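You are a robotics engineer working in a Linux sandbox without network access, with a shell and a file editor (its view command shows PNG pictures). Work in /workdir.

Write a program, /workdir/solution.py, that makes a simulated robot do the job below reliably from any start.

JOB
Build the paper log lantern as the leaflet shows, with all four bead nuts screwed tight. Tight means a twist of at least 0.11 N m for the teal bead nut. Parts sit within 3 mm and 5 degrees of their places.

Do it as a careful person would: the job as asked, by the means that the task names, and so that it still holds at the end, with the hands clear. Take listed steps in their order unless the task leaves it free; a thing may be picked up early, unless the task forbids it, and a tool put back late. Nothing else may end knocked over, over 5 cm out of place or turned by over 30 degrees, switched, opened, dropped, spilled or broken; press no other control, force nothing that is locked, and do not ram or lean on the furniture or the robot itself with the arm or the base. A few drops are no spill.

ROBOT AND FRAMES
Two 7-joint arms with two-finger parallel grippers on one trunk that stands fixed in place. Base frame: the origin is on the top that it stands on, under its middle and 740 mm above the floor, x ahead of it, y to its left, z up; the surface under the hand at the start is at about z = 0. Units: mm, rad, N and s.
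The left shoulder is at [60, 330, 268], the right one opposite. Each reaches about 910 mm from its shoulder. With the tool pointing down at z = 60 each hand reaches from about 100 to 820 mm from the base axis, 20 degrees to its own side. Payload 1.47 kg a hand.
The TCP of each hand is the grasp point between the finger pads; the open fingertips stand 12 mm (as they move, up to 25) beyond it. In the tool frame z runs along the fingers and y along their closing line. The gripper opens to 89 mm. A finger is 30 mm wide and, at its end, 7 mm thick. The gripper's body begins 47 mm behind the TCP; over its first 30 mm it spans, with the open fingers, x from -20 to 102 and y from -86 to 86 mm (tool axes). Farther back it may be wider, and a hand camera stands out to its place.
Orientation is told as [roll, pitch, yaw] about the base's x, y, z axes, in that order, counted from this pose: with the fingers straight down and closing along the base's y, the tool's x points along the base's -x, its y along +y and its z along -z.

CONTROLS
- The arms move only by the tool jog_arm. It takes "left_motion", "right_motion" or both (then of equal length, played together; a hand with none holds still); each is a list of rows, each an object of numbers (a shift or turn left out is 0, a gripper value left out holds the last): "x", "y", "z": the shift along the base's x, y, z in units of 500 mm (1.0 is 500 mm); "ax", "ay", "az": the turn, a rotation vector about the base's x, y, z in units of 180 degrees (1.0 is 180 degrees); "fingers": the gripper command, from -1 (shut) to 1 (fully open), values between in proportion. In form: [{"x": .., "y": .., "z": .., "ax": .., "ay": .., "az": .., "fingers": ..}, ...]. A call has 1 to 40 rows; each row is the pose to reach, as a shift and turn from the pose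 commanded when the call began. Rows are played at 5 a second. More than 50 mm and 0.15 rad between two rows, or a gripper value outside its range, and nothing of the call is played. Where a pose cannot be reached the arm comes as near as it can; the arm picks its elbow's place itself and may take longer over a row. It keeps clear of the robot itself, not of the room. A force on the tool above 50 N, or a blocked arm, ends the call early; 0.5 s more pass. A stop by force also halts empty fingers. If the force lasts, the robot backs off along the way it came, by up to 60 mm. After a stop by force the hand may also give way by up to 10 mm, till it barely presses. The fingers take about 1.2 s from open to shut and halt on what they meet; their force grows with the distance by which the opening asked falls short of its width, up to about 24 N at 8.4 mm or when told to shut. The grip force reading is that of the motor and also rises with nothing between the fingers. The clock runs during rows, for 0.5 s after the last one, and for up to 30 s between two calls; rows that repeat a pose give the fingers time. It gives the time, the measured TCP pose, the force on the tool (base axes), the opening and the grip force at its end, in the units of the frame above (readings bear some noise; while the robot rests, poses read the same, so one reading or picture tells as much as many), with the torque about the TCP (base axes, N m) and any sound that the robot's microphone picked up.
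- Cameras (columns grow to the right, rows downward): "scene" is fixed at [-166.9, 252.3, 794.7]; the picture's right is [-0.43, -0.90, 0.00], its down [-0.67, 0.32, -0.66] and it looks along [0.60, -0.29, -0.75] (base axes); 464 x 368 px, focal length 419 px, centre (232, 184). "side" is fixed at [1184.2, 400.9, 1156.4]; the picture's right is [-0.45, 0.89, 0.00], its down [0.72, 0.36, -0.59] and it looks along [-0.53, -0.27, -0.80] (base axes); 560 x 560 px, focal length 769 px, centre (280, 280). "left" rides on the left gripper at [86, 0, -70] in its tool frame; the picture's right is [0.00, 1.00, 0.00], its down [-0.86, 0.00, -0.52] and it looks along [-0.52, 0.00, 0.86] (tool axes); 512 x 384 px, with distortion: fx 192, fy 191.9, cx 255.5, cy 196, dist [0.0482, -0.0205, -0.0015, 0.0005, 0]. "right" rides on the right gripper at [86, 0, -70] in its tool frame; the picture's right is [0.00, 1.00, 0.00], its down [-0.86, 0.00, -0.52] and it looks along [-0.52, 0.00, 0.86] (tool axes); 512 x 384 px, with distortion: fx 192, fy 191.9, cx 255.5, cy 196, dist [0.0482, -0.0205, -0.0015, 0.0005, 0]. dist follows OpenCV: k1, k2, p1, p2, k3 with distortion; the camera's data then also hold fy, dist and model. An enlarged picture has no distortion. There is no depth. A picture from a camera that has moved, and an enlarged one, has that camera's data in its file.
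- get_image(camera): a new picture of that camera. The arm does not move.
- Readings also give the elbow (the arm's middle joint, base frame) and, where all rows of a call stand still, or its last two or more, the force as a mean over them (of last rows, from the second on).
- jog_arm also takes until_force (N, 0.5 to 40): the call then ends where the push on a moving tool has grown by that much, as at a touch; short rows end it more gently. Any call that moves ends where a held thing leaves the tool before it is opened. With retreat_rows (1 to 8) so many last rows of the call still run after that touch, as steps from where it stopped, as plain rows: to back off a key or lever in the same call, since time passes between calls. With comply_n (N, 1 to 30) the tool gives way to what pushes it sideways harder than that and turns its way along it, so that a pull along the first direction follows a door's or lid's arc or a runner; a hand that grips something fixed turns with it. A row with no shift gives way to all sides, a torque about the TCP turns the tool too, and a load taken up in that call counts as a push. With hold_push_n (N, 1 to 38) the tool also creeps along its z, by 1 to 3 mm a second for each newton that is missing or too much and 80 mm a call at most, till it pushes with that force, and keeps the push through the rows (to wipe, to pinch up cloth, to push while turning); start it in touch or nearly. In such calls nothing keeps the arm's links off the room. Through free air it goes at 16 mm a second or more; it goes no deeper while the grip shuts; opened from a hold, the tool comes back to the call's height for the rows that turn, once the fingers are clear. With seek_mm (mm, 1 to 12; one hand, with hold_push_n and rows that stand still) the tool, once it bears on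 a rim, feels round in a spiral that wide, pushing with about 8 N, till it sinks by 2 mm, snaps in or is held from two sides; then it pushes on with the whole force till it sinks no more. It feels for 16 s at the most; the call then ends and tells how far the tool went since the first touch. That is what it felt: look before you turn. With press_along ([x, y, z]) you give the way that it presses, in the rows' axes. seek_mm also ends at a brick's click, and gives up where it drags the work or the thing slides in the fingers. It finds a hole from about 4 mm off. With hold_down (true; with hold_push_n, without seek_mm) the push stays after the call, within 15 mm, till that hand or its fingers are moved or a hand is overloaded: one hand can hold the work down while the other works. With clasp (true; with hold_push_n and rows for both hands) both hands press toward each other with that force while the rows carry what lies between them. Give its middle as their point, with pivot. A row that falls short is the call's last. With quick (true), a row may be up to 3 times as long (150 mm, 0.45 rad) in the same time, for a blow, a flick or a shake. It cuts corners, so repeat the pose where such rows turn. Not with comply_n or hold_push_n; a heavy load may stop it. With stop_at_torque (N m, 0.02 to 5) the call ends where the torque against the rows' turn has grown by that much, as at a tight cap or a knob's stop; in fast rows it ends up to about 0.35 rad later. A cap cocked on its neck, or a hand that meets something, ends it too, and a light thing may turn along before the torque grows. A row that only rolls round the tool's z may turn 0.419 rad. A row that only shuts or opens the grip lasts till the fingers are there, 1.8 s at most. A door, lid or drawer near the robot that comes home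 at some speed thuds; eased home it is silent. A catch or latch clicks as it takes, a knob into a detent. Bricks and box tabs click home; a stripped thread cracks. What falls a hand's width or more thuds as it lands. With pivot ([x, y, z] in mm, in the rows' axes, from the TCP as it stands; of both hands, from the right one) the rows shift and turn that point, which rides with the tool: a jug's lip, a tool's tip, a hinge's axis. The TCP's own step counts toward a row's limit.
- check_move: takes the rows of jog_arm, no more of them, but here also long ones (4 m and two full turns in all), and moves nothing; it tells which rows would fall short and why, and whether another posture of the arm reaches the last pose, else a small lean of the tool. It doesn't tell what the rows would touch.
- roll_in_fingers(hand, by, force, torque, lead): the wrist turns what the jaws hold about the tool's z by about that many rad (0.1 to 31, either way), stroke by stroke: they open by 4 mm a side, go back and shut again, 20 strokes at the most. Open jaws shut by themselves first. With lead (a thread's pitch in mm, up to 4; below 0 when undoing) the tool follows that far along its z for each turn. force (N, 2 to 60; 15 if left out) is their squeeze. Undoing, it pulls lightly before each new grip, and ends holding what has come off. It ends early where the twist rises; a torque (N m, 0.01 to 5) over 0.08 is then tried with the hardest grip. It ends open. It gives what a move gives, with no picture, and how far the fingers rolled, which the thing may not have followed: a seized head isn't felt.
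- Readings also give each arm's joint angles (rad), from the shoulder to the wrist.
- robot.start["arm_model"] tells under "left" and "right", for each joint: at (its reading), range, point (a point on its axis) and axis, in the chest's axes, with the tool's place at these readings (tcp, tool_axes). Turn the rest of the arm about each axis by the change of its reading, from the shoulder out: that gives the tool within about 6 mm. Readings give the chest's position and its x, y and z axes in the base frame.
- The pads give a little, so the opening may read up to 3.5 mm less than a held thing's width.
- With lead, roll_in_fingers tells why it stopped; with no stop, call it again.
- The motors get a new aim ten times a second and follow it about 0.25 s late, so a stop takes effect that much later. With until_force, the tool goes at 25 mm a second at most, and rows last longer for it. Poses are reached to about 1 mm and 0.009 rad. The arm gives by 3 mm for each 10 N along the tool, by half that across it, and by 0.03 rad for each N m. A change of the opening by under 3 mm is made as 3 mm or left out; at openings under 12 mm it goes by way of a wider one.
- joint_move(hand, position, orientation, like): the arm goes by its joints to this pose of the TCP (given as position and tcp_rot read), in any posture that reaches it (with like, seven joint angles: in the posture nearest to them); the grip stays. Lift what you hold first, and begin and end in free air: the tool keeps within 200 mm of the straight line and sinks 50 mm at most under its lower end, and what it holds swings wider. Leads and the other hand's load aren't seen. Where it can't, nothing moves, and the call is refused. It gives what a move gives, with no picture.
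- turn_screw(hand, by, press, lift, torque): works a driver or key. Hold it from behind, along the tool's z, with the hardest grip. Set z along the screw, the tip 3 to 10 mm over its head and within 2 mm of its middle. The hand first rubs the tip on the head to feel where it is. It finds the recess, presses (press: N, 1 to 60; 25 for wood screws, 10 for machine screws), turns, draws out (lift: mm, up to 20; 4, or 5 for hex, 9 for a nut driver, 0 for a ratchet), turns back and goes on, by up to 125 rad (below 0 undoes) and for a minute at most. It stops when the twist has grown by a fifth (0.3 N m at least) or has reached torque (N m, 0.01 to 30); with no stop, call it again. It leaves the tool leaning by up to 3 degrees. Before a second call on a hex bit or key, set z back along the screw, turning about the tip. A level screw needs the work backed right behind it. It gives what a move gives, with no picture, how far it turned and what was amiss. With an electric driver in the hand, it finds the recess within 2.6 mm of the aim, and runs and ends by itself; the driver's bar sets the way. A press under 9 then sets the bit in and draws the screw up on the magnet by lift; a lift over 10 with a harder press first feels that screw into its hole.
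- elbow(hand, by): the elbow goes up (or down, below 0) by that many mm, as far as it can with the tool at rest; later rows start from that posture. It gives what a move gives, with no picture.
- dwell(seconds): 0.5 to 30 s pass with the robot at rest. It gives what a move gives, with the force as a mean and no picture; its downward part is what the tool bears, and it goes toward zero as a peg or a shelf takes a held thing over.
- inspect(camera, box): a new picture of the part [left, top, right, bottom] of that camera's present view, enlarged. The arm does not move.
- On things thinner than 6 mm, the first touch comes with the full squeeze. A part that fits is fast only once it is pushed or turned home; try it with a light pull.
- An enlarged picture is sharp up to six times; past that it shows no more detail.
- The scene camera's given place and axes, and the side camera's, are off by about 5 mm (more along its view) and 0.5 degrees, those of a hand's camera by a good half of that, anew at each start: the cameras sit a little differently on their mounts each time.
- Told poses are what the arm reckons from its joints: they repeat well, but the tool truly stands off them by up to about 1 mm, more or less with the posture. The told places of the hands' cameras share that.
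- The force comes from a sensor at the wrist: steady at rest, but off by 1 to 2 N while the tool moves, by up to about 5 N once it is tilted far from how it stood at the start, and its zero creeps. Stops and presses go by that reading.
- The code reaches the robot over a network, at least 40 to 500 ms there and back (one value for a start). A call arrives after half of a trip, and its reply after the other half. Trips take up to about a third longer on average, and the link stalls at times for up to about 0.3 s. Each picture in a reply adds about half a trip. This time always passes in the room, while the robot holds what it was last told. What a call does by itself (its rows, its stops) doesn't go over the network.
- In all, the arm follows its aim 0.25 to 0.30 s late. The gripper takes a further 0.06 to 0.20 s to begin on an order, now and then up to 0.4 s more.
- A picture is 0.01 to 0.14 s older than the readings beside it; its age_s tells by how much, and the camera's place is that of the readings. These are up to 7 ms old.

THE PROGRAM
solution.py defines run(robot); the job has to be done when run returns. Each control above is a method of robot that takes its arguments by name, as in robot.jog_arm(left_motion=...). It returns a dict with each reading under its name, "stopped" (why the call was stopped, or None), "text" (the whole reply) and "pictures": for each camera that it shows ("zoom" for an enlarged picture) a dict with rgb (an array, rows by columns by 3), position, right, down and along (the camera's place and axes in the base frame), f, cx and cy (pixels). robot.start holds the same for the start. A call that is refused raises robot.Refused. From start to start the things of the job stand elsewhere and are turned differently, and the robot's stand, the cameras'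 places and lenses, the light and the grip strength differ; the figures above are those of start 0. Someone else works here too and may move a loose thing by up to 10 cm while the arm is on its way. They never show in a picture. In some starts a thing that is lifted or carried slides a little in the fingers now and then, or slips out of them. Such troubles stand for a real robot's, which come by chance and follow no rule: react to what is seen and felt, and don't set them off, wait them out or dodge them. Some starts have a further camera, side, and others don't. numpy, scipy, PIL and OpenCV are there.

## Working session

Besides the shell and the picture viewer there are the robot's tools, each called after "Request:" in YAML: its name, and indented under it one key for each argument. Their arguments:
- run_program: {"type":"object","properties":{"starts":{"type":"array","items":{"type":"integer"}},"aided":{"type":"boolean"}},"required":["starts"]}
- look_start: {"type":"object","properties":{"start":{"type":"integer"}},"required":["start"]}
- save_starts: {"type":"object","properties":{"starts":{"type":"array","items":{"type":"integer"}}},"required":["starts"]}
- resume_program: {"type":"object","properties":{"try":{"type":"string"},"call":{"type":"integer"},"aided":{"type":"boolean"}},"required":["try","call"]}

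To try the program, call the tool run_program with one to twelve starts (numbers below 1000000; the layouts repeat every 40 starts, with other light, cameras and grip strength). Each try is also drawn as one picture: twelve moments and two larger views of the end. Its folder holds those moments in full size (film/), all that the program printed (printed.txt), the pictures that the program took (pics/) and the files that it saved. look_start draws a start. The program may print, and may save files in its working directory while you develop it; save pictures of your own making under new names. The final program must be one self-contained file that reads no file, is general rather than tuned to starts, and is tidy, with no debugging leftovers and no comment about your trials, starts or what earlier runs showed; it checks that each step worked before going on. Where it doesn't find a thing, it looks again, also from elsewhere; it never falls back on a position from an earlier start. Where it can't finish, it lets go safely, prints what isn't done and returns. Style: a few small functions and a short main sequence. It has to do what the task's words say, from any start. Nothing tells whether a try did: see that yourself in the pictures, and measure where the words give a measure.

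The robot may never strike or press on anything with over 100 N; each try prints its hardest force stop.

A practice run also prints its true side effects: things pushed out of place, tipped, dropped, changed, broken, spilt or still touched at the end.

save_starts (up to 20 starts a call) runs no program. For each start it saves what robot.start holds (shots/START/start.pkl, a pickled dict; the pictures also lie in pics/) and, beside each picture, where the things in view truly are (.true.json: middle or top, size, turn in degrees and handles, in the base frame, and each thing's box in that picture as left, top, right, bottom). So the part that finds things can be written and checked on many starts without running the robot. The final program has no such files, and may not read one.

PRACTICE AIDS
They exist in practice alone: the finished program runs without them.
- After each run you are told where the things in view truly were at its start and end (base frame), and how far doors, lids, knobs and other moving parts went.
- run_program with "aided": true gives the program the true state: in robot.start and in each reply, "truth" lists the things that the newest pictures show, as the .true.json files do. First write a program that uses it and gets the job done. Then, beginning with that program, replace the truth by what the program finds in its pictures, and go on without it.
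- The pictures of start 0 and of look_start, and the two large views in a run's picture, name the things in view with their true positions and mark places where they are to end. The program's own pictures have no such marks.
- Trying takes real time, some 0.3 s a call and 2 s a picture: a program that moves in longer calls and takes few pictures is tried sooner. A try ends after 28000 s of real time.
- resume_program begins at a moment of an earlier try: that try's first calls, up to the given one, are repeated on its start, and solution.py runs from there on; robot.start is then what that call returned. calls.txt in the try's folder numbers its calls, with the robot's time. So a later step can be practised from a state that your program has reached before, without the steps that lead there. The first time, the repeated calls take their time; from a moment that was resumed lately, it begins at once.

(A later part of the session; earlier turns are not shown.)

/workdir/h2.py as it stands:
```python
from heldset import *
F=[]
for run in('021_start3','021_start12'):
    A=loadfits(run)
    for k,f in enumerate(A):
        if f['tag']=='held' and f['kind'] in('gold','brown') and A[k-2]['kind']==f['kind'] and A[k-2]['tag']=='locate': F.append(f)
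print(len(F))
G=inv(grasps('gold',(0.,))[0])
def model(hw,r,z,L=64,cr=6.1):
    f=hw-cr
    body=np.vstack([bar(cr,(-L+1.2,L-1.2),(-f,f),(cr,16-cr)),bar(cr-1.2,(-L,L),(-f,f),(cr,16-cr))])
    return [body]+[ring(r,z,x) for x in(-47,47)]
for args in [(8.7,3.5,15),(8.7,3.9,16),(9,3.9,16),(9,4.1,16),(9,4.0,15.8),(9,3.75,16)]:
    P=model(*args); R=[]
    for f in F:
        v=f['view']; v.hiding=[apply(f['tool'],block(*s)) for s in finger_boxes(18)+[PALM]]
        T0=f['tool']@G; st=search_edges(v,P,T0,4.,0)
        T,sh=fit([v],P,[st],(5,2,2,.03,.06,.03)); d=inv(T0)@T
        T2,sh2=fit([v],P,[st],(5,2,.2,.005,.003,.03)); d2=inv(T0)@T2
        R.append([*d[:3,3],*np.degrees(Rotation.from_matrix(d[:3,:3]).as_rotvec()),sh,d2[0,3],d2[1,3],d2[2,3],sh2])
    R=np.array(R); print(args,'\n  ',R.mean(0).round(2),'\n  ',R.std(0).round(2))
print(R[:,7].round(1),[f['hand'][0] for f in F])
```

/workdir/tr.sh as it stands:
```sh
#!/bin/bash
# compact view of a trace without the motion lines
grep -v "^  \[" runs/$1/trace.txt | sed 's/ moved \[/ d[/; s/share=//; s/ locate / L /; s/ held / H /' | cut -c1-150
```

View /workdir/runs/022_start7/film.png

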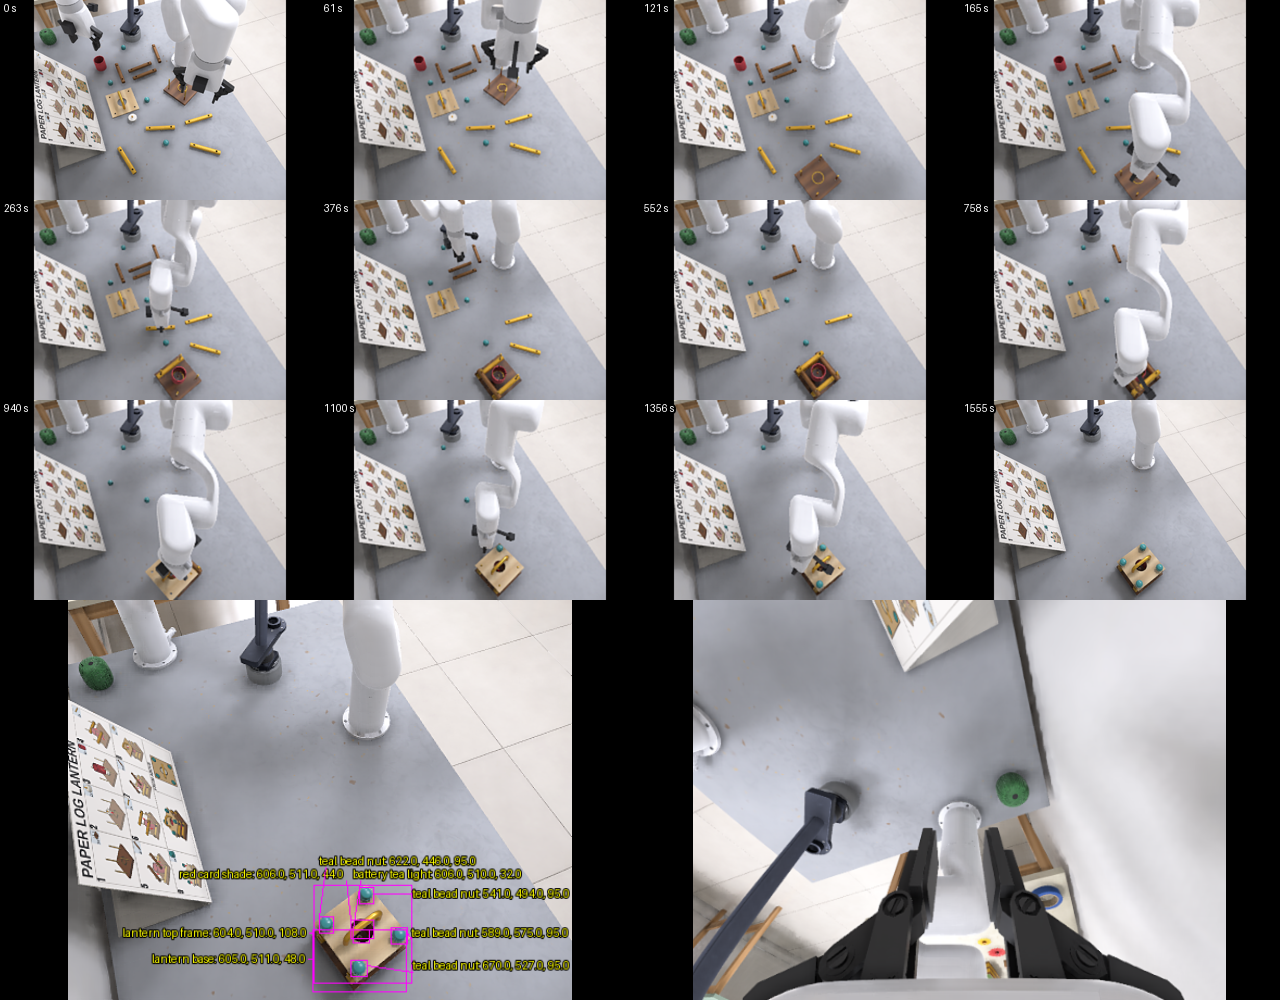

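```bash
cd /workdir && for r in 022_start7 022_start0; do grep -B6 -A2 "TROUBLE" runs/$r/trace.txt | sed 's/jog_arm //; s/; the commanded pose[^p]*pose[^=]*p=/ p=/; s/the force on the tool changed by as much as was asked/FORCE/' | cut -c1-250; done;  ./tr.sh 022_start0 | grep -E "FETCH|seat|seek|CONFIRM|TROUBLE|twists|pressed|calib|leaflet|grain" | cut -c1-100 | awk '/FETCH/{printf "\n"} {printf "%s;", $0}' | sed "s/  */ /g; s/\['time_s[^']*', 'the [a-z]* tool went since the first touch://" | cut -c1-300
```

```text
  [102.0] l 2 rows to [  1.5  -2.9 -30. ] f=None  ->  p=[293.2, 418.8, 112.5] r=[0.003, -0.002, 2.044] F=[0.1, -0.1, 0.1] M=[0.02, 0.02, 0.0] w=21.3/0.1 
  [105.0] l 11 rows to [  0.   0. -40.] f=None {'until_force': 5} ->  p=[293.6, 418.9, 72.7] r=[0.004, 0.0, 2.045] F=[0.1, -0.2, -0.3] M=[0.03, 0.03, 0.01] w=21.3/0.0 
  [106.6] l 2 rows to [0. 0. 0.] f=None  ->  p=[293.7, 418.9, 72.7] r=[0.002, 0.0, 2.045] F=[1.0, 0.0, -0.3] M=[0.08, 0.03, 0.03] w=6.1/27.2 
  [109.4] l 11 rows to [  0.   0. 150.] f=None  ->  p=[293.3, 419.1, 222.7] r=[-0.002, 0.0, 2.046] F=[0.2, -0.2, -2.7] M=[0.11, -0.11, 0.0] w=6.1/27.7 
  [114.0] l joint_move   ->  p=[699.1, 532.7, 223.3] r=[0.002, -0.002, 1.835] F=[0.1, -0.1, -2.7] M=[0.06, -0.14, 0.0] w=6.1/27.0 
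  [116.2] l 11 rows to [  -0.   -0. -110.] f=None {'until_force': 6} -> stopped in row 4 (left hand): the held thing left the tool; the commanded pose is now the measured one p=[699.4, 532.4, 184.4] r=[0.002, -0.002, 1.835] F=[0.2, -0.3, -0.1] M=[0.0
TROUBLE the hand did not get to its place (stopped in row 4 (left hand): the held thing left the tool; the commanded pose is now the measured one)
  [118.4] l 2 rows to [0. 0. 0.] f=None  ->  p=[700.1, 532.9, 184.2] r=[0.002, -0.002, 1.835] F=[0.1, -0.3, 0.1] M=[0.04, 0.02, 0.0] w=8.0/0.1 
  [121.2] l joint_move   ->  p=[283.5, 830.2, 340.5] r=[-0.002, -0.002, -2.799] F=[0.0, -0.4, 0.1] M=[0.06, 0.01, 0.0] w=8.0/0.0 
--
  [468.3] l 21 rows to [  0.    0.  -24.5] f=None {'until_force': 4} -> stopped in row 14 (left hand): FORCE; the commanded pose now lies on the row's line, as far along as the tool got p=[606.4, 473.3, 112.1] r=[-0.003, -0.004, -0.506] F=[0.4, -0.1,
   seat gold 10.68
  [480.7] l 1 rows to [0. 0. 0.] f=None {'hold_push_n': 4, 'seek_mm': 3} ->  p=[599.7, 468.2, 91.5] r=[-0.002, -0.007, -0.517] F=[1.1, -4.7, 6.0] M=[0.1, -0.02, -0.03] w=18.1/24.6 {'the left tool went since the first touch': [-7.3, -5.5, 0.0]}
   seek gold -9.92 ['time_s: 480.7', 'the left tool went since the first touch: [-7.3, -5.5, 0.0]']
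  [483.0] l 2 rows to [0. 0. 0.] f=None  ->  p=[599.6, 468.2, 91.4] r=[-0.002, -0.007, -0.517] F=[0.5, -0.2, 0.2] M=[0.04, 0.07, 0.01] w=25.6/0.2 
  [485.6] l 10 rows to [ 0.   0.  98.5] f=None  ->  p=[597.2, 472.2, 187.2] r=[0.0, -0.007, -0.517] F=[0.1, -0.2, 0.2] M=[0.04, 0.01, 0.01] w=25.6/0.1 
TROUBLE the hand did not get to its place (None)
  [488.8] l joint_move   ->  p=[268.9, 767.8, 316.5] r=[0.002, -0.012, -0.829] F=[0.5, -0.4, 0.4] M=[0.07, 0.05, 0.01] w=25.6/0.0 
  [491.6] l joint_move   ->  p=[-97.7, 676.4, 420.5] r=[0.002, -0.002, -1.141] F=[0.3, -0.2, 0.0] M=[0.04, 0.04, 0.01] w=25.6/0.1 
  [367.1] l 21 rows to [  0.    0.  -24.5] f=None {'until_force': 4} -> stopped in row 11 (left hand): FORCE; the commanded pose now lies on the row's line, as far along as the tool got p=[388.1, 100.8, 115.9] r=[0.0, 0.002, 1.522] F=[0.5, -0.5, 0.6]
   seat gold 14.67
  [382.7] l 1 rows to [0. 0. 0.] f=None {'hold_push_n': 4, 'seek_mm': 3} ->  p=[381.1, 105.4, 91.2] r=[-0.012, 0.007, 1.489] F=[-1.0, -4.7, 4.6] M=[0.0, 0.0, -0.14] w=18.0/23.1 {'the left tool went since the first touch': [-7.4, 4.9, -0.2]}
   seek gold -10.02 ['time_s: 382.7', 'the left tool went since the first touch: [-7.4, 4.9, -0.2]']
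  [384.7] l 2 rows to [0. 0. 0.] f=None  ->  p=[381.1, 105.4, 91.1] r=[-0.012, 0.007, 1.487] F=[0.4, -0.5, 0.8] M=[0.07, 0.04, 0.0] w=25.5/0.1 
  [387.5] l 10 rows to [ 0.   0.  98.8] f=None  ->  p=[382.0, 108.6, 187.1] r=[-0.003, 0.003, 1.498] F=[0.2, -0.3, 0.5] M=[0.05, 0.02, 0.0] w=25.5/0.2 
TROUBLE the hand did not get to its place (None)
  [390.0] l joint_move   ->  p=[451.1, 436.2, 263.9] r=[-0.003, 0.002, 2.714] F=[0.5, -0.5, 0.9] M=[0.06, 0.05, 0.0] w=25.5/0.0 
  [391.9] l joint_move   ->  p=[229.4, 693.7, 343.6] r=[0.0, 0.006, -2.36] F=[0.1, -0.4, 0.9] M=[0.06, 0.01, 0.0] w=25.5/0.0 
leaflet 6.618404388427734;calibration left base 0.8379629629629629 [ 0.71 -0.28 0.56] [-0.05 0.18 0.09];calibration right base 0.8460648148148148 [-2.02 -1.7 3.14] [ 0.12 -0.09 0.04];
FETCH light right [ 686. -100.] 1; seat light 5.29; seek light 0.09  [-3.4, -1.5, -5.0]',; CONFIRM light 0 1.0 0.7; grain 0.4318346625307189;
FETCH shade right [ 374. -112.] 1; seat shade 3.86; seek shade -13.94  [-0.4, -0.8, -16.; CONFIRM shade 0 1.0 1.1;
FETCH gold right [566. 29.] 1; seat gold -0.11; CONFIRM gold 0 0.9 0.7;
FETCH gold right [629. 29.] 1; seat gold 18.35; seek gold -10.57  [0.7, -1.8, -29.1]; CONFIRM gold 0 0.96 0.7;
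FETCH brown right [269. 17.] 1; seat brown 19.0; seek brown -10.1  [-0.6, -2.2, -29.1; CONFIRM brown 0 0.87 0.5;
FETCH brown right [332. 29.] 1; seat brown 17.25; seek brown -10.16  [-0.2, -0.5, -27.; CONFIRM brown 0 0.96 0.6;
FETCH gold left [686. 80.] 1; seat gold 14.67; seek gold -10.02  [-7.4, 4.9, -0.2]'];TROUBLE the hand did not get to its place (None); CONFIRM gold 0 0.7 1.4; CONFIRM gold 0 0.84 0.3;
FETCH gold left [803. 131.] 7;
FETCH gold left [616. 262.] 1; seat gold 20.3; seek gold -8.5  [1.7, -1.5, -29.1]', ; CONFIRM gold 0 0.92 0.8;
FETCH brown left [ 286. -116.] 1; seat brown 19.64; seek brown -9.86  [1.0, -0.8, -29.3]'; CONFIRM brown 0 0.88 0.2;
FETCH brown left [139. -8.] 1; seat brown 19.67; seek brown -10.02  [-0.1, 0.7, -29.4]; CONFIRM brown 0 0.86 2.0;
FETCH frame left [ 515. -139.] 1; seat frame 16.95; seek frame -0.14  [1.4, -1.9, -17.2]'; CONFIRM frame 0 0.73 0.6;
FETCH nut left [637. 139.] 1; seat nut 5.06; seek nut -0.24  [-0.6, -2.6, -5.2]', ; twists [0.0, 0.12, 0.17, 0.18, 0.14, 0.07, 0.2, 0.25]; CONFIRM nut 0 0.89 1.5;
FETCH nut left [ 101. -124.] 1; seat nut 5.46; seek nut -0.03  [-0.9, -2.7, -5.2]', ; twists [0.0, 0.07, 0.1, 0.13, 0.16, 0.18, 0.13, 0.21, 0.25]; CONFIRM nut 0 0.89 1.5;
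FETCH nut right [632. -76.] 1; seat nut 5.15; seek nut -0.04  [1.0, -3.9, -5.2]',; twists [0.0, 0.04, 0.08, 0.13, 0.19, 0.26]; CONFIRM nut 0 0.96 1.8;
FETCH nut right [374. 208.] 7;
FETCH nut right [291. 162.] 1; seat nut 5.05; seek nut -0.14  [1.8, -4.1, -5.2]',; twists [0.0, 0.04, 0.12, 0.16, 0.22]; CONFIRM nut 0 0.93 1.3;
```

```bash
cd /workdir && for r in 022_start0 022_start7 021_start12 021_start0 021_start3 021_start4; do echo $r $(ls -l --time-style=full-iso runs/$r/fits/ 2>/dev/null| awk 'NR==2{print $7}' | cut -c1-8) $(ls -l --time-style=full-iso runs/$r/trace.txt runs/$r/film.png | awk '{print $7}' | cut -c1-8) $(ls runs/$r/pics/*.png | wc -l); done; ls -l --time-style=full-iso runs/022_start0/fits | awk '{print substr($7,1,8), $9}' | sed -n '2,200p' | awk 'NR%6==0' | tr '\n' ' '; du -sh runs; df -h . | tail -1
```

```text
022_start0 19:31:52 00:00:00 20:05:49 127
022_start7 19:32:30 00:00:00 20:08:32 142
021_start12 18:09:16 00:00:00 18:38:20 143
021_start0 18:12:08 00:00:00 18:24:14 142
021_start3 18:09:07 00:00:00 18:18:01 123
021_start4 18:11:59 00:00:00 18:24:08 142
19:32:22 006_locate_base.jpg 19:33:15 012_locate_shade.jpg 19:34:30 018_locate_base.jpg 19:35:30 024_held_gold.jpg 19:37:17 030_locate_base.jpg 19:38:12 036_locate_brown.jpg 19:42:23 042_locate_gold.jpg 19:43:28 048_held_gold.jpg 19:44:44 054_locate_base.jpg 19:45:33 060_locate_brown.jpg 19:46:25 066_locate_nut.jpg 19:52:23 072_locate_base.jpg 19:56:27 078_locate_base.jpg 20:01:34 084_locate_base.jpg 416M	runs
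/dev/vda        252G  2.1G   80G   3% /
```

```bash
cd /workdir && sed -i 's/^for args in .*/for args in [(8.7,3.5,15.5),(8.7,3.5,16),(8.9,3.5,15.5),(8.9,3.6,15.6),(8.9,3.5,16),(8.7,3.6,15.8)]:/' h2.py && python h2.py
```

```text
13
(8.7, 3.5, 15.5) 
   [ 0.57 -0.57  1.04 -0.27 -0.8  -0.13  0.95 -0.45 -0.48  0.01  0.89] 
   [0.83 0.41 0.68 0.28 0.3  0.07 0.03 0.81 0.4  0.1  0.04]
(8.7, 3.5, 16) 
   [ 0.83 -0.55  0.89 -0.18 -0.9  -0.13  0.9  -0.16 -0.48 -0.06  0.84] 
   [0.71 0.4  0.64 0.27 0.42 0.07 0.05 0.82 0.41 0.1  0.06]
(8.9, 3.5, 15.5) 
   [ 0.15 -0.63  0.56 -0.41 -0.55 -0.1   0.94 -0.47 -0.52 -0.01  0.9 ] 
   [0.88 0.46 0.63 0.37 0.3  0.05 0.04 0.82 0.42 0.1  0.06]
(8.9, 3.6, 15.6) 
   [-0.21 -0.62  0.09 -0.39 -0.24 -0.08  0.89 -0.41 -0.52 -0.03  0.85] 
   [0.89 0.46 0.65 0.42 0.32 0.05 0.07 0.8  0.44 0.08 0.04]
(8.9, 3.5, 16) 
   [ 0.38 -0.64  0.42 -0.44 -0.61 -0.1   0.9  -0.18 -0.52 -0.08  0.86] 
   [0.77 0.47 0.6  0.42 0.37 0.06 0.06 0.82 0.43 0.1  0.07]
(8.7, 3.6, 15.8) 
   [ 0.03 -0.52  0.31 -0.15 -0.28 -0.11  0.86 -0.29 -0.48 -0.03  0.83] 
   [0.89 0.41 0.65 0.32 0.39 0.07 0.08 0.8  0.41 0.08 0.05]
[-0.3  0.1  0.4 -0.1 -1.   0.4 -0.3 -0.   1.   0.2 -0.7 -1.7 -1.8] ['l', 'l', 'l', 'l', 'r', 'l', 'l', 'l', 'l', 'l', 'r', 'r', 'r']
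```

Request:
run_program:
  starts: [41,42,43,44,45,46,48,54]

```text
start 41: the program ran to its end; ended at 3006 s after 1267 calls; force stops 0; side effects: ln nut on the floor; picture: runs/023_start41/film.png
truly, at the start (base frame, mm): lantern base middle [252.0, 265.0, 48.0], turned 79.0 degrees; battery tea light middle [348.0, 429.0, 18.0], turned -81.0 degrees; red card shade middle [230.0, 122.0, 30.0], turned 86.0 degrees; gold paper log middle [277.0, 372.0, 8.0], turned -4.0 degrees; gold paper log middle [234.0, 413.0, 8.0], turned 0.0 degrees; brown paper log middle [282.0, -45.0, 8.0], turned -73.0 degrees; brown paper log middle [327.0, 59.0, 8.0], turned 8.0 degrees; gold paper log middle [180.0, 491.0, 8.0], turned -22.0 degrees; gold paper log middle [237.0, 621.0, 8.0], turned -162.0 degrees; brown paper log middle [458.0, -98.0, 8.0], turned -136.0 degrees; brown paper log middle [73.0, 91.0, 8.0], turned -82.0 degrees; lantern top frame middle [415.0, 239.0, 30.0], turned -86.0 degrees; teal bead nut middle [489.0, 529.0, 11.0], turned 42.0 degrees; teal bead nut middle [449.0, 382.0, 11.0], turned -34.0 degrees; teal bead nut middle [354.0, -49.0, 11.0], turned 179.0 degrees; teal bead nut middle [426.0, 46.0, 11.0], turned -102.0 degrees
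truly, at the end (base frame, mm): lantern base middle [422.0, 644.0, 48.0], turned 149.0 degrees; battery tea light middle [422.0, 645.0, 32.0], turned -67.0 degrees; red card shade middle [422.0, 644.0, 44.0], turned 175.0 degrees; gold paper log middle [446.0, 684.0, 54.0], turned -31.0 degrees; gold paper log middle [397.0, 604.0, 54.0], turned -31.0 degrees; brown paper log middle [382.0, 668.0, 38.0], turned 59.0 degrees; brown paper log middle [462.0, 619.0, 70.0], turned -121.0 degrees; gold paper log middle [446.0, 684.0, 22.0], turned -31.0 degrees; gold paper log middle [398.0, 604.0, 22.0], turned 149.0 degrees; brown paper log middle [462.0, 619.0, 38.0], turned 59.0 degrees; brown paper log middle [381.0, 668.0, 70.0], turned 59.0 degrees; lantern top frame middle [421.0, 644.0, 108.0], turned -31.0 degrees; teal bead nut middle [438.0, 579.0, 95.0], turned 105.0 degrees; teal bead nut middle [357.0, 628.0, 95.0], turned -88.0 degrees; teal bead nut middle [486.0, 660.0, 95.0], turned -17.0 degrees
trouble: the base is not where it was seen
trouble: the base is not where it was seen
trouble: the base is not where it was seen
trouble: the brown log is gone from its place
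trouble: the brown log is gone from its place
trouble: the arm did not get to its place (stopped (left hand): the held thing left the tool; the commanded pose is now the measured one)
trouble: no hand reaches a bead nut
trouble: no hand reaches a bead nut
trouble: no hand reaches a bead nut
trouble: no hand reaches a bead nut
trouble: no hand reaches a bead nut
trouble: no hand reaches a bead nut
not done: bead nut

start 42: the program ran to its end; ended at 1562 s after 680 calls; force stops 27, the hardest at 96 N; side effects: none; picture: runs/023_start42/film.png
truly, at the start (base frame, mm): lantern base middle [291.0, -268.0, 48.0], turned 39.0 degrees; battery tea light middle [30.0, -188.0, 18.0], turned -151.0 degrees; red card shade middle [583.0, -528.0, 30.0], turned -116.0 degrees; gold paper log middle [242.0, -77.0, 8.0], turned 44.0 degrees; gold paper log middle [158.0, -371.0, 8.0], turned -127.0 degrees; brown paper log middle [383.0, -383.0, 8.0], turned 68.0 degrees; brown paper log middle [353.0, -536.0, 8.0], turned 37.0 degrees; gold paper log middle [276.0, 53.0, 8.0], turned -123.0 degrees; gold paper log middle [125.0, -228.0, 8.0], turned 76.0 degrees; brown paper log middle [628.0, -396.0, 8.0], turned -139.0 degrees; brown paper log middle [488.0, -407.0, 8.0], turned 60.0 degrees; lantern top frame middle [441.0, -147.0, 30.0], turned -40.0 degrees; teal bead nut middle [178.0, -53.0, 11.0], turned -34.0 degrees; teal bead nut middle [308.0, -8.0, 11.0], turned 128.0 degrees; teal bead nut middle [588.0, -369.0, 11.0], turned 69.0 degrees; teal bead nut middle [481.0, -574.0, 11.0], turned 136.0 degrees
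truly, at the end (base frame, mm): lantern base middle [424.0, -709.0, 48.0], turned -42.0 degrees; battery tea light middle [424.0, -708.0, 32.0], turned 96.0 degrees; red card shade middle [424.0, -710.0, 44.0], turned -157.0 degrees; gold paper log middle [393.0, -744.0, 22.0], turned -42.0 degrees; gold paper log middle [393.0, -743.0, 54.0], turned 138.0 degrees; brown paper log middle [459.0, -741.0, 70.0], turned 48.0 degrees; brown paper log middle [459.0, -740.0, 38.0], turned 48.0 degrees; gold paper log middle [455.0, -673.0, 22.0], turned 138.0 degrees; gold paper log middle [455.0, -673.0, 54.0], turned 138.0 degrees; brown paper log middle [390.0, -678.0, 70.0], turned -132.0 degrees; brown paper log middle [389.0, -677.0, 38.0], turned 48.0 degrees; lantern top frame middle [425.0, -709.0, 108.0], turned 138.0 degrees; teal bead nut middle [178.0, -53.0, 11.0], turned -34.0 degrees; teal bead nut middle [308.0, -8.0, 11.0], turned 128.0 degrees; teal bead nut middle [588.0, -369.0, 11.0], turned 69.0 degrees; teal bead nut middle [491.0, -705.0, 95.0], turned 134.0 degrees
trouble: the fingers did not shut on the gold log
trouble: the base is not where it was seen
trouble: the base is not where it was seen
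trouble: the base is not where it was seen
trouble: the base is not where it was seen
trouble: the base is not where it was seen
trouble: the base is not where it was seen
not done: bead nut, bead nut, bead nut, bead nut

start 43: the program ran to its end; ended at 1801 s after 924 calls; force stops 0; side effects: none; picture: runs/023_start43/film.png
truly, at the start (base frame, mm): lantern base middle [450.0, 28.0, 48.0], turned 180.0 degrees; battery tea light middle [325.0, 8.0, 18.0], turned 31.0 degrees; red card shade middle [223.0, -78.0, 30.0], turned 164.0 degrees; gold paper log middle [605.0, 40.0, 8.0], turned 130.0 degrees; gold paper log middle [711.0, 216.0, 8.0], turned -179.0 degrees; brown paper log middle [509.0, 174.0, 8.0], turned -22.0 degrees; brown paper log middle [257.0, 174.0, 8.0], turned -55.0 degrees; gold paper log middle [636.0, -112.0, 8.0], turned 149.0 degrees; gold paper log middle [770.0, 74.0, 8.0], turned 34.0 degrees; brown paper log middle [194.0, -187.0, 8.0], turned 166.0 degrees; brown paper log middle [148.0, 127.0, 8.0], turned 68.0 degrees; lantern top frame middle [449.0, -142.0, 30.0], turned -179.0 degrees; teal bead nut middle [703.0, -196.0, 11.0], turned -173.0 degrees; teal bead nut middle [683.0, 16.0, 11.0], turned 179.0 degrees; teal bead nut middle [134.0, -66.0, 11.0], turned 17.0 degrees; teal bead nut middle [298.0, -64.0, 11.0], turned 167.0 degrees
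truly, at the end (base frame, mm): lantern base middle [448.0, 24.0, 48.0], turned 176.0 degrees; battery tea light middle [449.0, 24.0, 32.0], turned 27.0 degrees; red card shade middle [449.0, 25.0, 44.0], turned -155.0 degrees; gold paper log middle [444.0, -22.0, 22.0], turned 176.0 degrees; gold paper log middle [452.0, 71.0, 22.0], turned 176.0 degrees; brown paper log middle [495.0, 20.0, 38.0], turned -94.0 degrees; brown paper log middle [495.0, 21.0, 70.0], turned -94.0 degrees; gold paper log middle [451.0, 72.0, 54.0], turned 176.0 degrees; gold paper log middle [444.0, -22.0, 54.0], turned -5.0 degrees; brown paper log middle [402.0, 28.0, 38.0], turned -95.0 degrees; brown paper log middle [402.0, 29.0, 70.0], turned 86.0 degrees; lantern top frame middle [449.0, 25.0, 108.0], turned 175.0 degrees; teal bead nut middle [499.0, 68.0, 95.0], turned -70.0 degrees; teal bead nut middle [491.0, -26.0, 95.0], turned 140.0 degrees; teal bead nut middle [405.0, 75.0, 95.0], turned 26.0 degrees; teal bead nut middle [398.0, -19.0, 95.0], turned -137.0 degrees
trouble: the base is not where it was seen
trouble: the base is not where it was seen
trouble: the base is not where it was seen
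trouble: the base is not where it was seen
trouble: the base is not where it was seen
trouble: the base is not where it was seen
trouble: the base is not where it was seen
not done: bead nut

start 44: the program ran to its end; ended at 1673 s after 859 calls; force stops 0; side effects: none; picture: runs/023_start44/film.png
truly, at the start (base frame, mm): lantern base middle [439.0, 31.0, 48.0], turned -178.0 degrees; battery tea light middle [845.0, -92.0, 18.0], turned -49.0 degrees; red card shade middle [302.0, -91.0, 30.0], turned -82.0 degrees; gold paper log middle [747.0, 155.0, 8.0], turned 146.0 degrees; gold paper log middle [671.0, -116.0, 8.0], turned 178.0 degrees; brown paper log middle [110.0, -127.0, 8.0], turned -34.0 degrees; brown paper log middle [292.0, 138.0, 8.0], turned -125.0 degrees; gold paper log middle [520.0, 208.0, 8.0], turned -60.0 degrees; gold paper log middle [762.0, -17.0, 8.0], turned -180.0 degrees; brown paper log middle [266.0, -1.0, 8.0], turned -29.0 degrees; brown paper log middle [287.0, -159.0, 8.0], turned 175.0 degrees; lantern top frame middle [478.0, -126.0, 30.0], turned -179.0 degrees; teal bead nut middle [549.0, 41.0, 11.0], turned 154.0 degrees; teal bead nut middle [649.0, -34.0, 11.0], turned -148.0 degrees; teal bead nut middle [168.0, -14.0, 11.0], turned -33.0 degrees; teal bead nut middle [179.0, 117.0, 11.0], turned 174.0 degrees
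truly, at the end (base frame, mm): lantern base middle [432.0, 39.0, 48.0], turned 176.0 degrees; red card shade middle [432.0, 39.0, 44.0], turned -41.0 degrees; gold paper log middle [436.0, 86.0, 54.0], turned 176.0 degrees; gold paper log middle [429.0, -8.0, 22.0], turned 176.0 degrees; brown paper log middle [385.0, 43.0, 70.0], turned 86.0 degrees; brown paper log middle [385.0, 42.0, 38.0], turned -94.0 degrees; gold paper log middle [436.0, 86.0, 22.0], turned -4.0 degrees; gold paper log middle [429.0, -7.0, 54.0], turned 176.0 degrees; brown paper log middle [479.0, 36.0, 38.0], turned -94.0 degrees; brown paper log middle [479.0, 36.0, 70.0], turned -94.0 degrees; lantern top frame middle [433.0, 40.0, 108.0], turned 176.0 degrees; teal bead nut middle [389.0, 89.0, 95.0], turned 154.0 degrees; teal bead nut middle [382.0, -5.0, 95.0], turned -177.0 degrees; teal bead nut middle [482.0, 83.0, 95.0], turned -7.0 degrees; teal bead nut middle [476.0, -11.0, 95.0], turned 166.0 degrees; leaflet middle [436.0, -326.0, 133.0], turned -176.0 degrees
trouble: the tea light is not where it was seen
trouble: the base is not where it was seen
trouble: the base is not where it was seen
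trouble: the base is not where it was seen
the lantern is built

start 45: the program ran to its end; ended at 984 s after 519 calls; force stops 0; side effects: none; picture: runs/023_start45/film.png
truly, at the start (base frame, mm): lantern base middle [303.0, 203.0, 48.0], turned 59.0 degrees; battery tea light middle [550.0, 267.0, 18.0], turned -68.0 degrees; red card shade middle [277.0, -61.0, 30.0], turned 40.0 degrees; gold paper log middle [364.0, 339.0, 8.0], turned -35.0 degrees; gold paper log middle [610.0, 413.0, 8.0], turned -45.0 degrees; brown paper log middle [254.0, 46.0, 8.0], turned -41.0 degrees; brown paper log middle [62.0, 208.0, 8.0], turned 27.0 degrees; gold paper log middle [647.0, 244.0, 8.0], turned 47.0 degrees; gold paper log middle [445.0, 327.0, 8.0], turned 136.0 degrees; brown paper log middle [111.0, 110.0, 8.0], turned 13.0 degrees; brown paper log middle [156.0, -42.0, 8.0], turned -55.0 degrees; lantern top frame middle [414.0, 81.0, 30.0], turned -135.0 degrees; teal bead nut middle [476.0, 235.0, 11.0], turned 163.0 degrees; teal bead nut middle [488.0, 398.0, 11.0], turned -135.0 degrees; teal bead nut middle [230.0, -10.0, 11.0], turned -24.0 degrees; teal bead nut middle [60.0, -64.0, 11.0], turned 53.0 degrees
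truly, at the end (base frame, mm): lantern base middle [284.0, 199.0, 48.0], turned 40.0 degrees; battery tea light middle [283.0, 199.0, 32.0], turned -104.0 degrees; red card shade middle [284.0, 199.0, 44.0], turned 67.0 degrees; gold paper log middle [314.0, 163.0, 54.0], turned -140.0 degrees; gold paper log middle [254.0, 235.0, 54.0], turned -139.0 degrees; brown paper log middle [248.0, 169.0, 70.0], turned -50.0 degrees; brown paper log middle [320.0, 229.0, 70.0], turned -50.0 degrees; gold paper log middle [253.0, 234.0, 22.0], turned 41.0 degrees; gold paper log middle [314.0, 163.0, 22.0], turned 41.0 degrees; brown paper log middle [320.0, 229.0, 38.0], turned -49.0 degrees; brown paper log middle [249.0, 168.0, 38.0], turned -49.0 degrees; lantern top frame middle [284.0, 200.0, 108.0], turned -140.0 degrees; teal bead nut middle [376.0, 530.0, 11.0], turned -167.0 degrees; teal bead nut middle [308.0, 572.0, 11.0], turned 135.0 degrees; teal bead nut middle [289.0, 265.0, 95.0], turned 1.0 degrees; teal bead nut middle [60.0, -64.0, 11.0], turned 53.0 degrees
trouble: the shade has shifted in the fingers
trouble: the base is not where it was seen
trouble: the base is not where it was seen
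trouble: the base is not where it was seen
trouble: the base is not where it was seen
trouble: no hand reaches the base
trouble: no hand reaches the base
not done: bead nut, bead nut, bead nut, bead nut

start 46: the program ran to its end; ended at 1573 s after 712 calls; force stops 0; side effects: none; picture: runs/023_start46/film.png
truly, at the start (base frame, mm): lantern base middle [477.0, 58.0, 48.0], turned -22.0 degrees; battery tea light middle [759.0, -22.0, 18.0], turned -134.0 degrees; red card shade middle [160.0, -265.0, 30.0], turned 165.0 degrees; gold paper log middle [268.0, -127.0, 8.0], turned 18.0 degrees; gold paper log middle [626.0, 11.0, 8.0], turned 96.0 degrees; brown paper log middle [299.0, 164.0, 8.0], turned 43.0 degrees; brown paper log middle [287.0, 73.0, 8.0], turned 14.0 degrees; gold paper log middle [615.0, -178.0, 8.0], turned -15.0 degrees; gold paper log middle [678.0, 145.0, 8.0], turned -153.0 degrees; brown paper log middle [274.0, -41.0, 8.0], turned 31.0 degrees; brown paper log middle [123.0, 134.0, 8.0], turned -94.0 degrees; lantern top frame middle [455.0, -161.0, 30.0], turned -6.0 degrees; teal bead nut middle [686.0, -45.0, 11.0], turned 179.0 degrees; teal bead nut middle [592.0, -94.0, 11.0], turned -93.0 degrees; teal bead nut middle [309.0, -205.0, 11.0], turned -30.0 degrees; teal bead nut middle [258.0, -238.0, 11.0], turned 131.0 degrees
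truly, at the end (base frame, mm): lantern base middle [470.0, 53.0, 48.0], turned -24.0 degrees; red card shade middle [470.0, 53.0, 44.0], turned -144.0 degrees; gold paper log middle [451.0, 11.0, 22.0], turned -24.0 degrees; gold paper log middle [451.0, 11.0, 54.0], turned -24.0 degrees; brown paper log middle [512.0, 34.0, 70.0], turned 66.0 degrees; brown paper log middle [427.0, 73.0, 38.0], turned 66.0 degrees; gold paper log middle [489.0, 96.0, 54.0], turned -24.0 degrees; gold paper log middle [490.0, 97.0, 22.0], turned 156.0 degrees; brown paper log middle [512.0, 34.0, 38.0], turned 65.0 degrees; brown paper log middle [427.0, 72.0, 70.0], turned -114.0 degrees; lantern top frame middle [470.0, 53.0, 108.0], turned -24.0 degrees; teal bead nut middle [532.0, 77.0, 95.0], turned -160.0 degrees; teal bead nut middle [408.0, 30.0, 95.0], turned 32.0 degrees; teal bead nut middle [404.0, 270.0, 11.0], turned 0.0 degrees; teal bead nut middle [494.0, -9.0, 95.0], turned -130.0 degrees; leaflet middle [529.0, -348.0, 133.0], turned -180.0 degrees
trouble: the base is not where it was seen
trouble: the base is not where it was seen
trouble: the base is not where it was seen
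trouble: the bead nut is gone from its place
trouble: the bead nut is gone from its place
trouble: the base is not where it was seen
not done: bead nut, bead nut

start 48: the program ran to its end; ended at 1775 s after 816 calls; force stops 0; side effects: none; picture: runs/023_start48/film.png
truly, at the start (base frame, mm): lantern base middle [272.0, -150.0, 48.0], turned -90.0 degrees; battery tea light middle [146.0, -118.0, 18.0], turned -28.0 degrees; red card shade middle [557.0, -455.0, 30.0], turned 6.0 degrees; gold paper log middle [320.0, 2.0, 8.0], turned 77.0 degrees; gold paper log middle [414.0, 105.0, 8.0], turned -106.0 degrees; brown paper log middle [276.0, -506.0, 8.0], turned -176.0 degrees; brown paper log middle [296.0, -306.0, 8.0], turned 17.0 degrees; gold paper log middle [197.0, 39.0, 8.0], turned -89.0 degrees; gold paper log middle [517.0, 74.0, 8.0], turned 87.0 degrees; brown paper log middle [234.0, -375.0, 8.0], turned 5.0 degrees; brown paper log middle [225.0, -434.0, 8.0], turned -16.0 degrees; lantern top frame middle [437.0, -87.0, 30.0], turned 7.0 degrees; teal bead nut middle [256.0, 116.0, 11.0], turned 90.0 degrees; teal bead nut middle [138.0, 52.0, 11.0], turned 113.0 degrees; teal bead nut middle [366.0, -406.0, 11.0], turned -24.0 degrees; teal bead nut middle [491.0, -314.0, 11.0], turned -53.0 degrees
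truly, at the end (base frame, mm): lantern base middle [268.0, -145.0, 48.0], turned -92.0 degrees; battery tea light middle [267.0, -144.0, 32.0], turned 0.0 degrees; red card shade middle [268.0, -145.0, 44.0], turned 33.0 degrees; gold paper log middle [314.0, -147.0, 54.0], turned -92.0 degrees; gold paper log middle [314.0, -147.0, 22.0], turned -92.0 degrees; brown paper log middle [266.0, -192.0, 38.0], turned 178.0 degrees; brown paper log middle [269.0, -98.0, 38.0], turned -2.0 degrees; gold paper log middle [221.0, -144.0, 22.0], turned -92.0 degrees; gold paper log middle [221.0, -144.0, 54.0], turned -92.0 degrees; brown paper log middle [269.0, -98.0, 70.0], turned -2.0 degrees; brown paper log middle [265.0, -192.0, 70.0], turned -2.0 degrees; lantern top frame middle [267.0, -145.0, 108.0], turned 88.0 degrees; teal bead nut middle [256.0, 116.0, 11.0], turned 90.0 degrees; teal bead nut middle [313.0, -194.0, 95.0], turned 49.0 degrees; teal bead nut middle [366.0, -406.0, 11.0], turned -24.0 degrees; teal bead nut middle [222.0, -97.0, 95.0], turned -14.0 degrees
trouble: the base is not where it was seen
trouble: the base is not where it was seen
trouble: the base is not where it was seen
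trouble: the base is not where it was seen
trouble: the base is not where it was seen
trouble: the base is not where it was seen
not done: bead nut, bead nut, bead nut

start 54: the program ran to its end; ended at 831 s after 382 calls; force stops 0; side effects: none; picture: runs/023_start54/film.png
truly, at the start (base frame, mm): lantern base middle [519.0, 106.0, 48.0], turned 89.0 degrees; battery tea light middle [322.0, -192.0, 18.0], turned 70.0 degrees; red card shade middle [105.0, -17.0, 30.0], turned -168.0 degrees; gold paper log middle [857.0, 55.0, 8.0], turned -101.0 degrees; gold paper log middle [632.0, -28.0, 8.0], turned -100.0 degrees; brown paper log middle [368.0, 165.0, 8.0], turned -140.0 degrees; brown paper log middle [356.0, 14.0, 8.0], turned -114.0 degrees; gold paper log middle [752.0, -102.0, 8.0], turned -29.0 degrees; gold paper log middle [751.0, 115.0, 8.0], turned -124.0 degrees; brown paper log middle [232.0, 34.0, 8.0], turned -73.0 degrees; brown paper log middle [75.0, -136.0, 8.0], turned -154.0 degrees; lantern top frame middle [459.0, -164.0, 30.0], turned -92.0 degrees; teal bead nut middle [612.0, -160.0, 11.0], turned -157.0 degrees; teal bead nut middle [515.0, -66.0, 11.0], turned 20.0 degrees; teal bead nut middle [253.0, -80.0, 11.0], turned -130.0 degrees; teal bead nut middle [88.0, 70.0, 11.0], turned -45.0 degrees
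truly, at the end (base frame, mm): lantern base middle [518.0, 109.0, 48.0], turned 87.0 degrees; battery tea light middle [518.0, 110.0, 32.0], turned 113.0 degrees; red card shade middle [519.0, 110.0, 44.0], turned -126.0 degrees; gold paper log middle [565.0, 107.0, 54.0], turned -93.0 degrees; gold paper log middle [472.0, 112.0, 22.0], turned -92.0 degrees; brown paper log middle [520.0, 157.0, 38.0], turned 177.0 degrees; brown paper log middle [516.0, 63.0, 38.0], turned 177.0 degrees; gold paper log middle [471.0, 112.0, 54.0], turned -92.0 degrees; gold paper log middle [565.0, 107.0, 22.0], turned -93.0 degrees; brown paper log middle [232.0, 34.0, 8.0], turned -73.0 degrees; brown paper log middle [75.0, -136.0, 8.0], turned -154.0 degrees; lantern top frame middle [459.0, -164.0, 30.0], turned -92.0 degrees; teal bead nut middle [612.0, -160.0, 11.0], turned -157.0 degrees; teal bead nut middle [515.0, -66.0, 11.0], turned 20.0 degrees; teal bead nut middle [253.0, -80.0, 11.0], turned -130.0 degrees; teal bead nut middle [88.0, 70.0, 11.0], turned -45.0 degrees
trouble: the fingers did not shut on the gold log
trouble: the fingers did not shut on the gold log
trouble: the fingers did not shut on the gold log
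trouble: the hand did not get to its place (stopped in row 4 (right hand): the held thing left the tool; the commanded pose is now the measured one)
trouble: the hand did not get to its place (stopped in row 5 (right hand): the held thing left the tool; the commanded pose is now the measured one)
trouble: the hand did not get to its place (stopped in row 3 (right hand): the held thing left the tool; the commanded pose is now the measured one)
trouble: the base is not where it was seen
not done: gold log, brown log, brown log, top frame, bead nut, bead nut, bead nut, bead nut
```

```bash
cd /workdir; sort -k2 -n mem.txt | tail -1; python sm.py 023 | sed 's/the base is not where it was seen/BASE?/g; s/the commanded pose[^>]*//g; s/did not get to its place//g; s/no hand reaches a bead nut/NOREACH/g'
```

```text
20:37:41 1790 2193 1.74 1.35 1.10 3/155 5404
023_start41 [3005.7]  l8.3 cal0.84 cal0.82 LIl g2.0 SHl GOl GOl* GOl BRl BRl GOl* GOls17push1 GOl* GOl BRl BRr* BRl <<[762.6] BASE?>> <<[926.7] BASE?>> <<[1090.4] BASE?>> BRr* <<[1242.6] the brown log is gone from its place>> BRr* <<[1265.7] the brown log is gone from its place>> FRl NUls4seek-1t0.22 NUlt0.25 NUl <<[1845.6] the arm  (stopped (left hand): the held thing left the tool; the comman>>(c0.22,2.3)(c0.2,3.9)(c0.17,2.0) NUlt0.24(c0.26,5.7)(c0.07,3.2)(c0.04,2.5) <<[2277.4] NOREACH>>(c0.22,5.9)(c0.07,3.6)(c0.04,3.1) <<[2417.6] NOREACH>>(c0.04,4.8)(c0.04,3.9)(c0.07,2.8) <<[2560.7] NOREACH>>(c0.18,6.0)(c0.07,3.8)(c0.09,2.7) <<[2709.3] NOREACH>>(c0.27,5.8)(c0.04,4.2)(c0.09,5.1) <<[2853.9] NOREACH>>(c0.22,5.9)(c0.07,3.4)(c0.09,2.7) <<[2999.3] NOREACH>> 

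023_start42 [1561.9]  l6.3 cal0.86 cal0.87 LIl* LIrs2seek-0 g3.0 SHr GOr GOr <<[373.9] the fingers did not shut on the gold log>> GOr BRrs18seek-11 BRr(slid 0.79 0.95 [1.5 0.8 0.5]) GOl* GOr GOr* GOr BRr BRr(slid 0.8 0.96 [0.1 0.5 0.2]) FRr NUr(slid 0.71 0.96 [1.9 1. 2. ])t0.26 <<[977.0] BASE?>> <<[1092.1] BASE?>> <<[1207.2] BASE?>> <<[1321.0] BASE?>> <<[1436.9] BASE?>> <<[1552.5] BASE?>> 

023_start43 [1800.5]  l8.0 cal0.84 cal0.83 LIr g2.2 SHl GOl GOl BRl BRl GOr GOr* GOr BRr <<[407.8] BASE?>> BRr BRr FRr NUrt0.28 NUls4seek-1t0.23t0.2 NUls4seek-0t0.27 NUlt0.24 <<[1127.4] BASE?>> <<[1245.7] BASE?>>(c0.58,0.6)(c0.39,2.0)t0.18 <<[1398.5] BASE?>>(c0.57,2.9)t0.19 <<[1547.5] BASE?>> <<[1667.4] BASE?>> <<[1790.2] BASE?>> 

023_start44 [1672.6]  l6.7 cal0.85 cal0.83 LIr* LIr <<[137.2] the tea light is not where it was seen>> LIr g2.4 SHl GOl GOr BRr BRl GOl* GOl GOl* GOl BRl BRl FRl NUls4seek-0t0.22 <<[803.5] BASE?>>(c0.52,1.7)t0.21 NUls4seek-0t0.22 NUls4seek-0t0.23 NUrs4seek-0t0.28 <<[1389.1] BASE?>> <<[1511.8] BASE?>>(c0.59,2.0)t0.32 

023_start45 [983.6]  l8.0 cal0.86 cal0.83 LIls4seek0 g2.1 SHls11s11s12 <<[171.5] the shade has shifted in the fingers>> SHl GOls18seek-11 GOls18push-0 BRl BRr GOl GOl BRl BRr* BRr FRr NUrs4seek-0t0.19 <<[751.9] BASE?>> <<[874.1] BASE?>> NUl <<[918.8] BASE?>> NUl <<[958.9] BASE?>> <<[979.0] no hand reaches the base>> <<[979.0] no hand reaches the base>> 

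023_start46 [1573.2]  l7.3 cal0.86 cal0.81 LIr* LIr g0.4 SHl* SHls4seek-0 GOl GOl BRls18push0 BRls18seek-11 GOl GOr BRr BRr FRr NUrs4seek-0t0.23 NUrt0.24 NUls4seek-0t0.23 <<[1197.5] BASE?>> <<[1336.0] BASE?>> <<[1476.3] BASE?>> NUl <<[1517.2] the bead nut is gone from its place>> NUl <<[1523.1] the bead nut is gone from its place>> NUl <<[1544.1] BASE?>> 

023_start48 [1775.1]  l5.5 cal0.86 cal0.84 LIls3seek2 g0.4 SHr GOr GOr BRr BRl GOl GOl BRr* BRrs18push1 BRr* BRr FRr NUrs4seek-1t0.22 NUrs4seek-0t0.26 <<[904.5] BASE?>> <<[1044.4] BASE?>> <<[1213.3] BASE?>> <<[1385.8] BASE?>> <<[1558.9] BASE?>> <<[1731.8] BASE?>> 

023_start54 [831.0]  l8.7 cal0.84 cal0.86 LIls2seek-0 g0.4 SHl GOls18push1 GOl* GOl BRl BRl GOr* GOr <<[470.3] the fingers did not shut on the gold log>> GOr GOr* <<[525.6] the fingers did not shut on the gold log>> GOr* <<[544.0] the fingers did not shut on the gold log>> GOr* <<[561.5] the hand  (stopped in row 4 (right hand): the held thing left the tool;>> GOr* <<[631.8] the hand  (stopped in row 5 (right hand): the held thing left the tool;>> GOr* <<[702.9] the hand  (stopped in row 3 (right hand): the held thing left the tool;>> GOr* GOr <<[825.0] BASE?>> 
```

```bash
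cd /workdir && grep -nE "F=\[[^]]*[0-9]{2}\.[0-9]|stopped.*(above|blocked|50)" runs/023_start42/trace.txt | sed 's/jog_arm //; s/; the commanded pose[^=]*p=/ p=/' | cut -c1-290 | head -12
```

```text
505:  [1003.3] l joint_move   -> stopped (left hand): the force on the tool passed its limit at 95 N (the readings are from after the stop) p=[384.8, 269.1, 412.4] r=[-0.162, 0.131, -2.747] F=[-20.7, -28.4, -9.0] M=[2.57, -1.17, -1.89] w=28.1/0.1 {'stops so far': '3, the hardest at 95 N'}
516:  [1035.5] l joint_move   -> stopped (left hand): the force on the tool passed its limit at 92 N (the readings are from after the stop) p=[422.0, 291.9, 434.5] r=[-0.141, -0.049, 2.388] F=[-17.7, -37.4, -2.5] M=[1.67, -0.63, -0.92] w=0.0/0.1 {'stops so far': '7, the hardest at 95 N'}
551:  [1152.1] l joint_move   -> stopped (left hand): the force on the tool passed its limit at 89 N (the readings are from after the stop) p=[422.5, 290.1, 430.7] r=[-0.12, -0.052, 2.388] F=[-15.9, -36.1, -3.0] M=[1.55, -0.5, -0.85] w=0.0/0.1 {'stops so far': '12, the hardest at 95 N'}
585:  [1264.6] l joint_move   -> stopped (left hand): the force on the tool passed its limit at 50 N (the readings are from after the stop) p=[425.2, 281.1, 434.8] r=[-0.033, -0.011, 2.407] F=[-3.1, -2.1, 0.4] M=[0.04, -0.13, 0.0] w=0.0/0.1 {'stops so far': '16, the hardest at 96 N'}
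610:  [1345.9] l joint_move   -> stopped (left hand): the force on the tool passed its limit at 95 N (the readings are from after the stop) p=[385.0, 268.3, 413.0] r=[-0.159, 0.131, -2.742] F=[-19.7, -31.0, -8.9] M=[2.79, -1.02, -2.07] w=0.0/0.0 {'stops so far': '18, the hardest at 96 N'}
645:  [1463.9] l joint_move   -> stopped (left hand): the force on the tool passed its limit at 92 N (the readings are from after the stop) p=[385.3, 268.7, 412.3] r=[-0.166, 0.131, -2.74] F=[-19.5, -26.6, -7.3] M=[2.43, -1.16, -1.67] w=0.0/0.0 {'stops so far': '23, the hardest at 96 N'}
```

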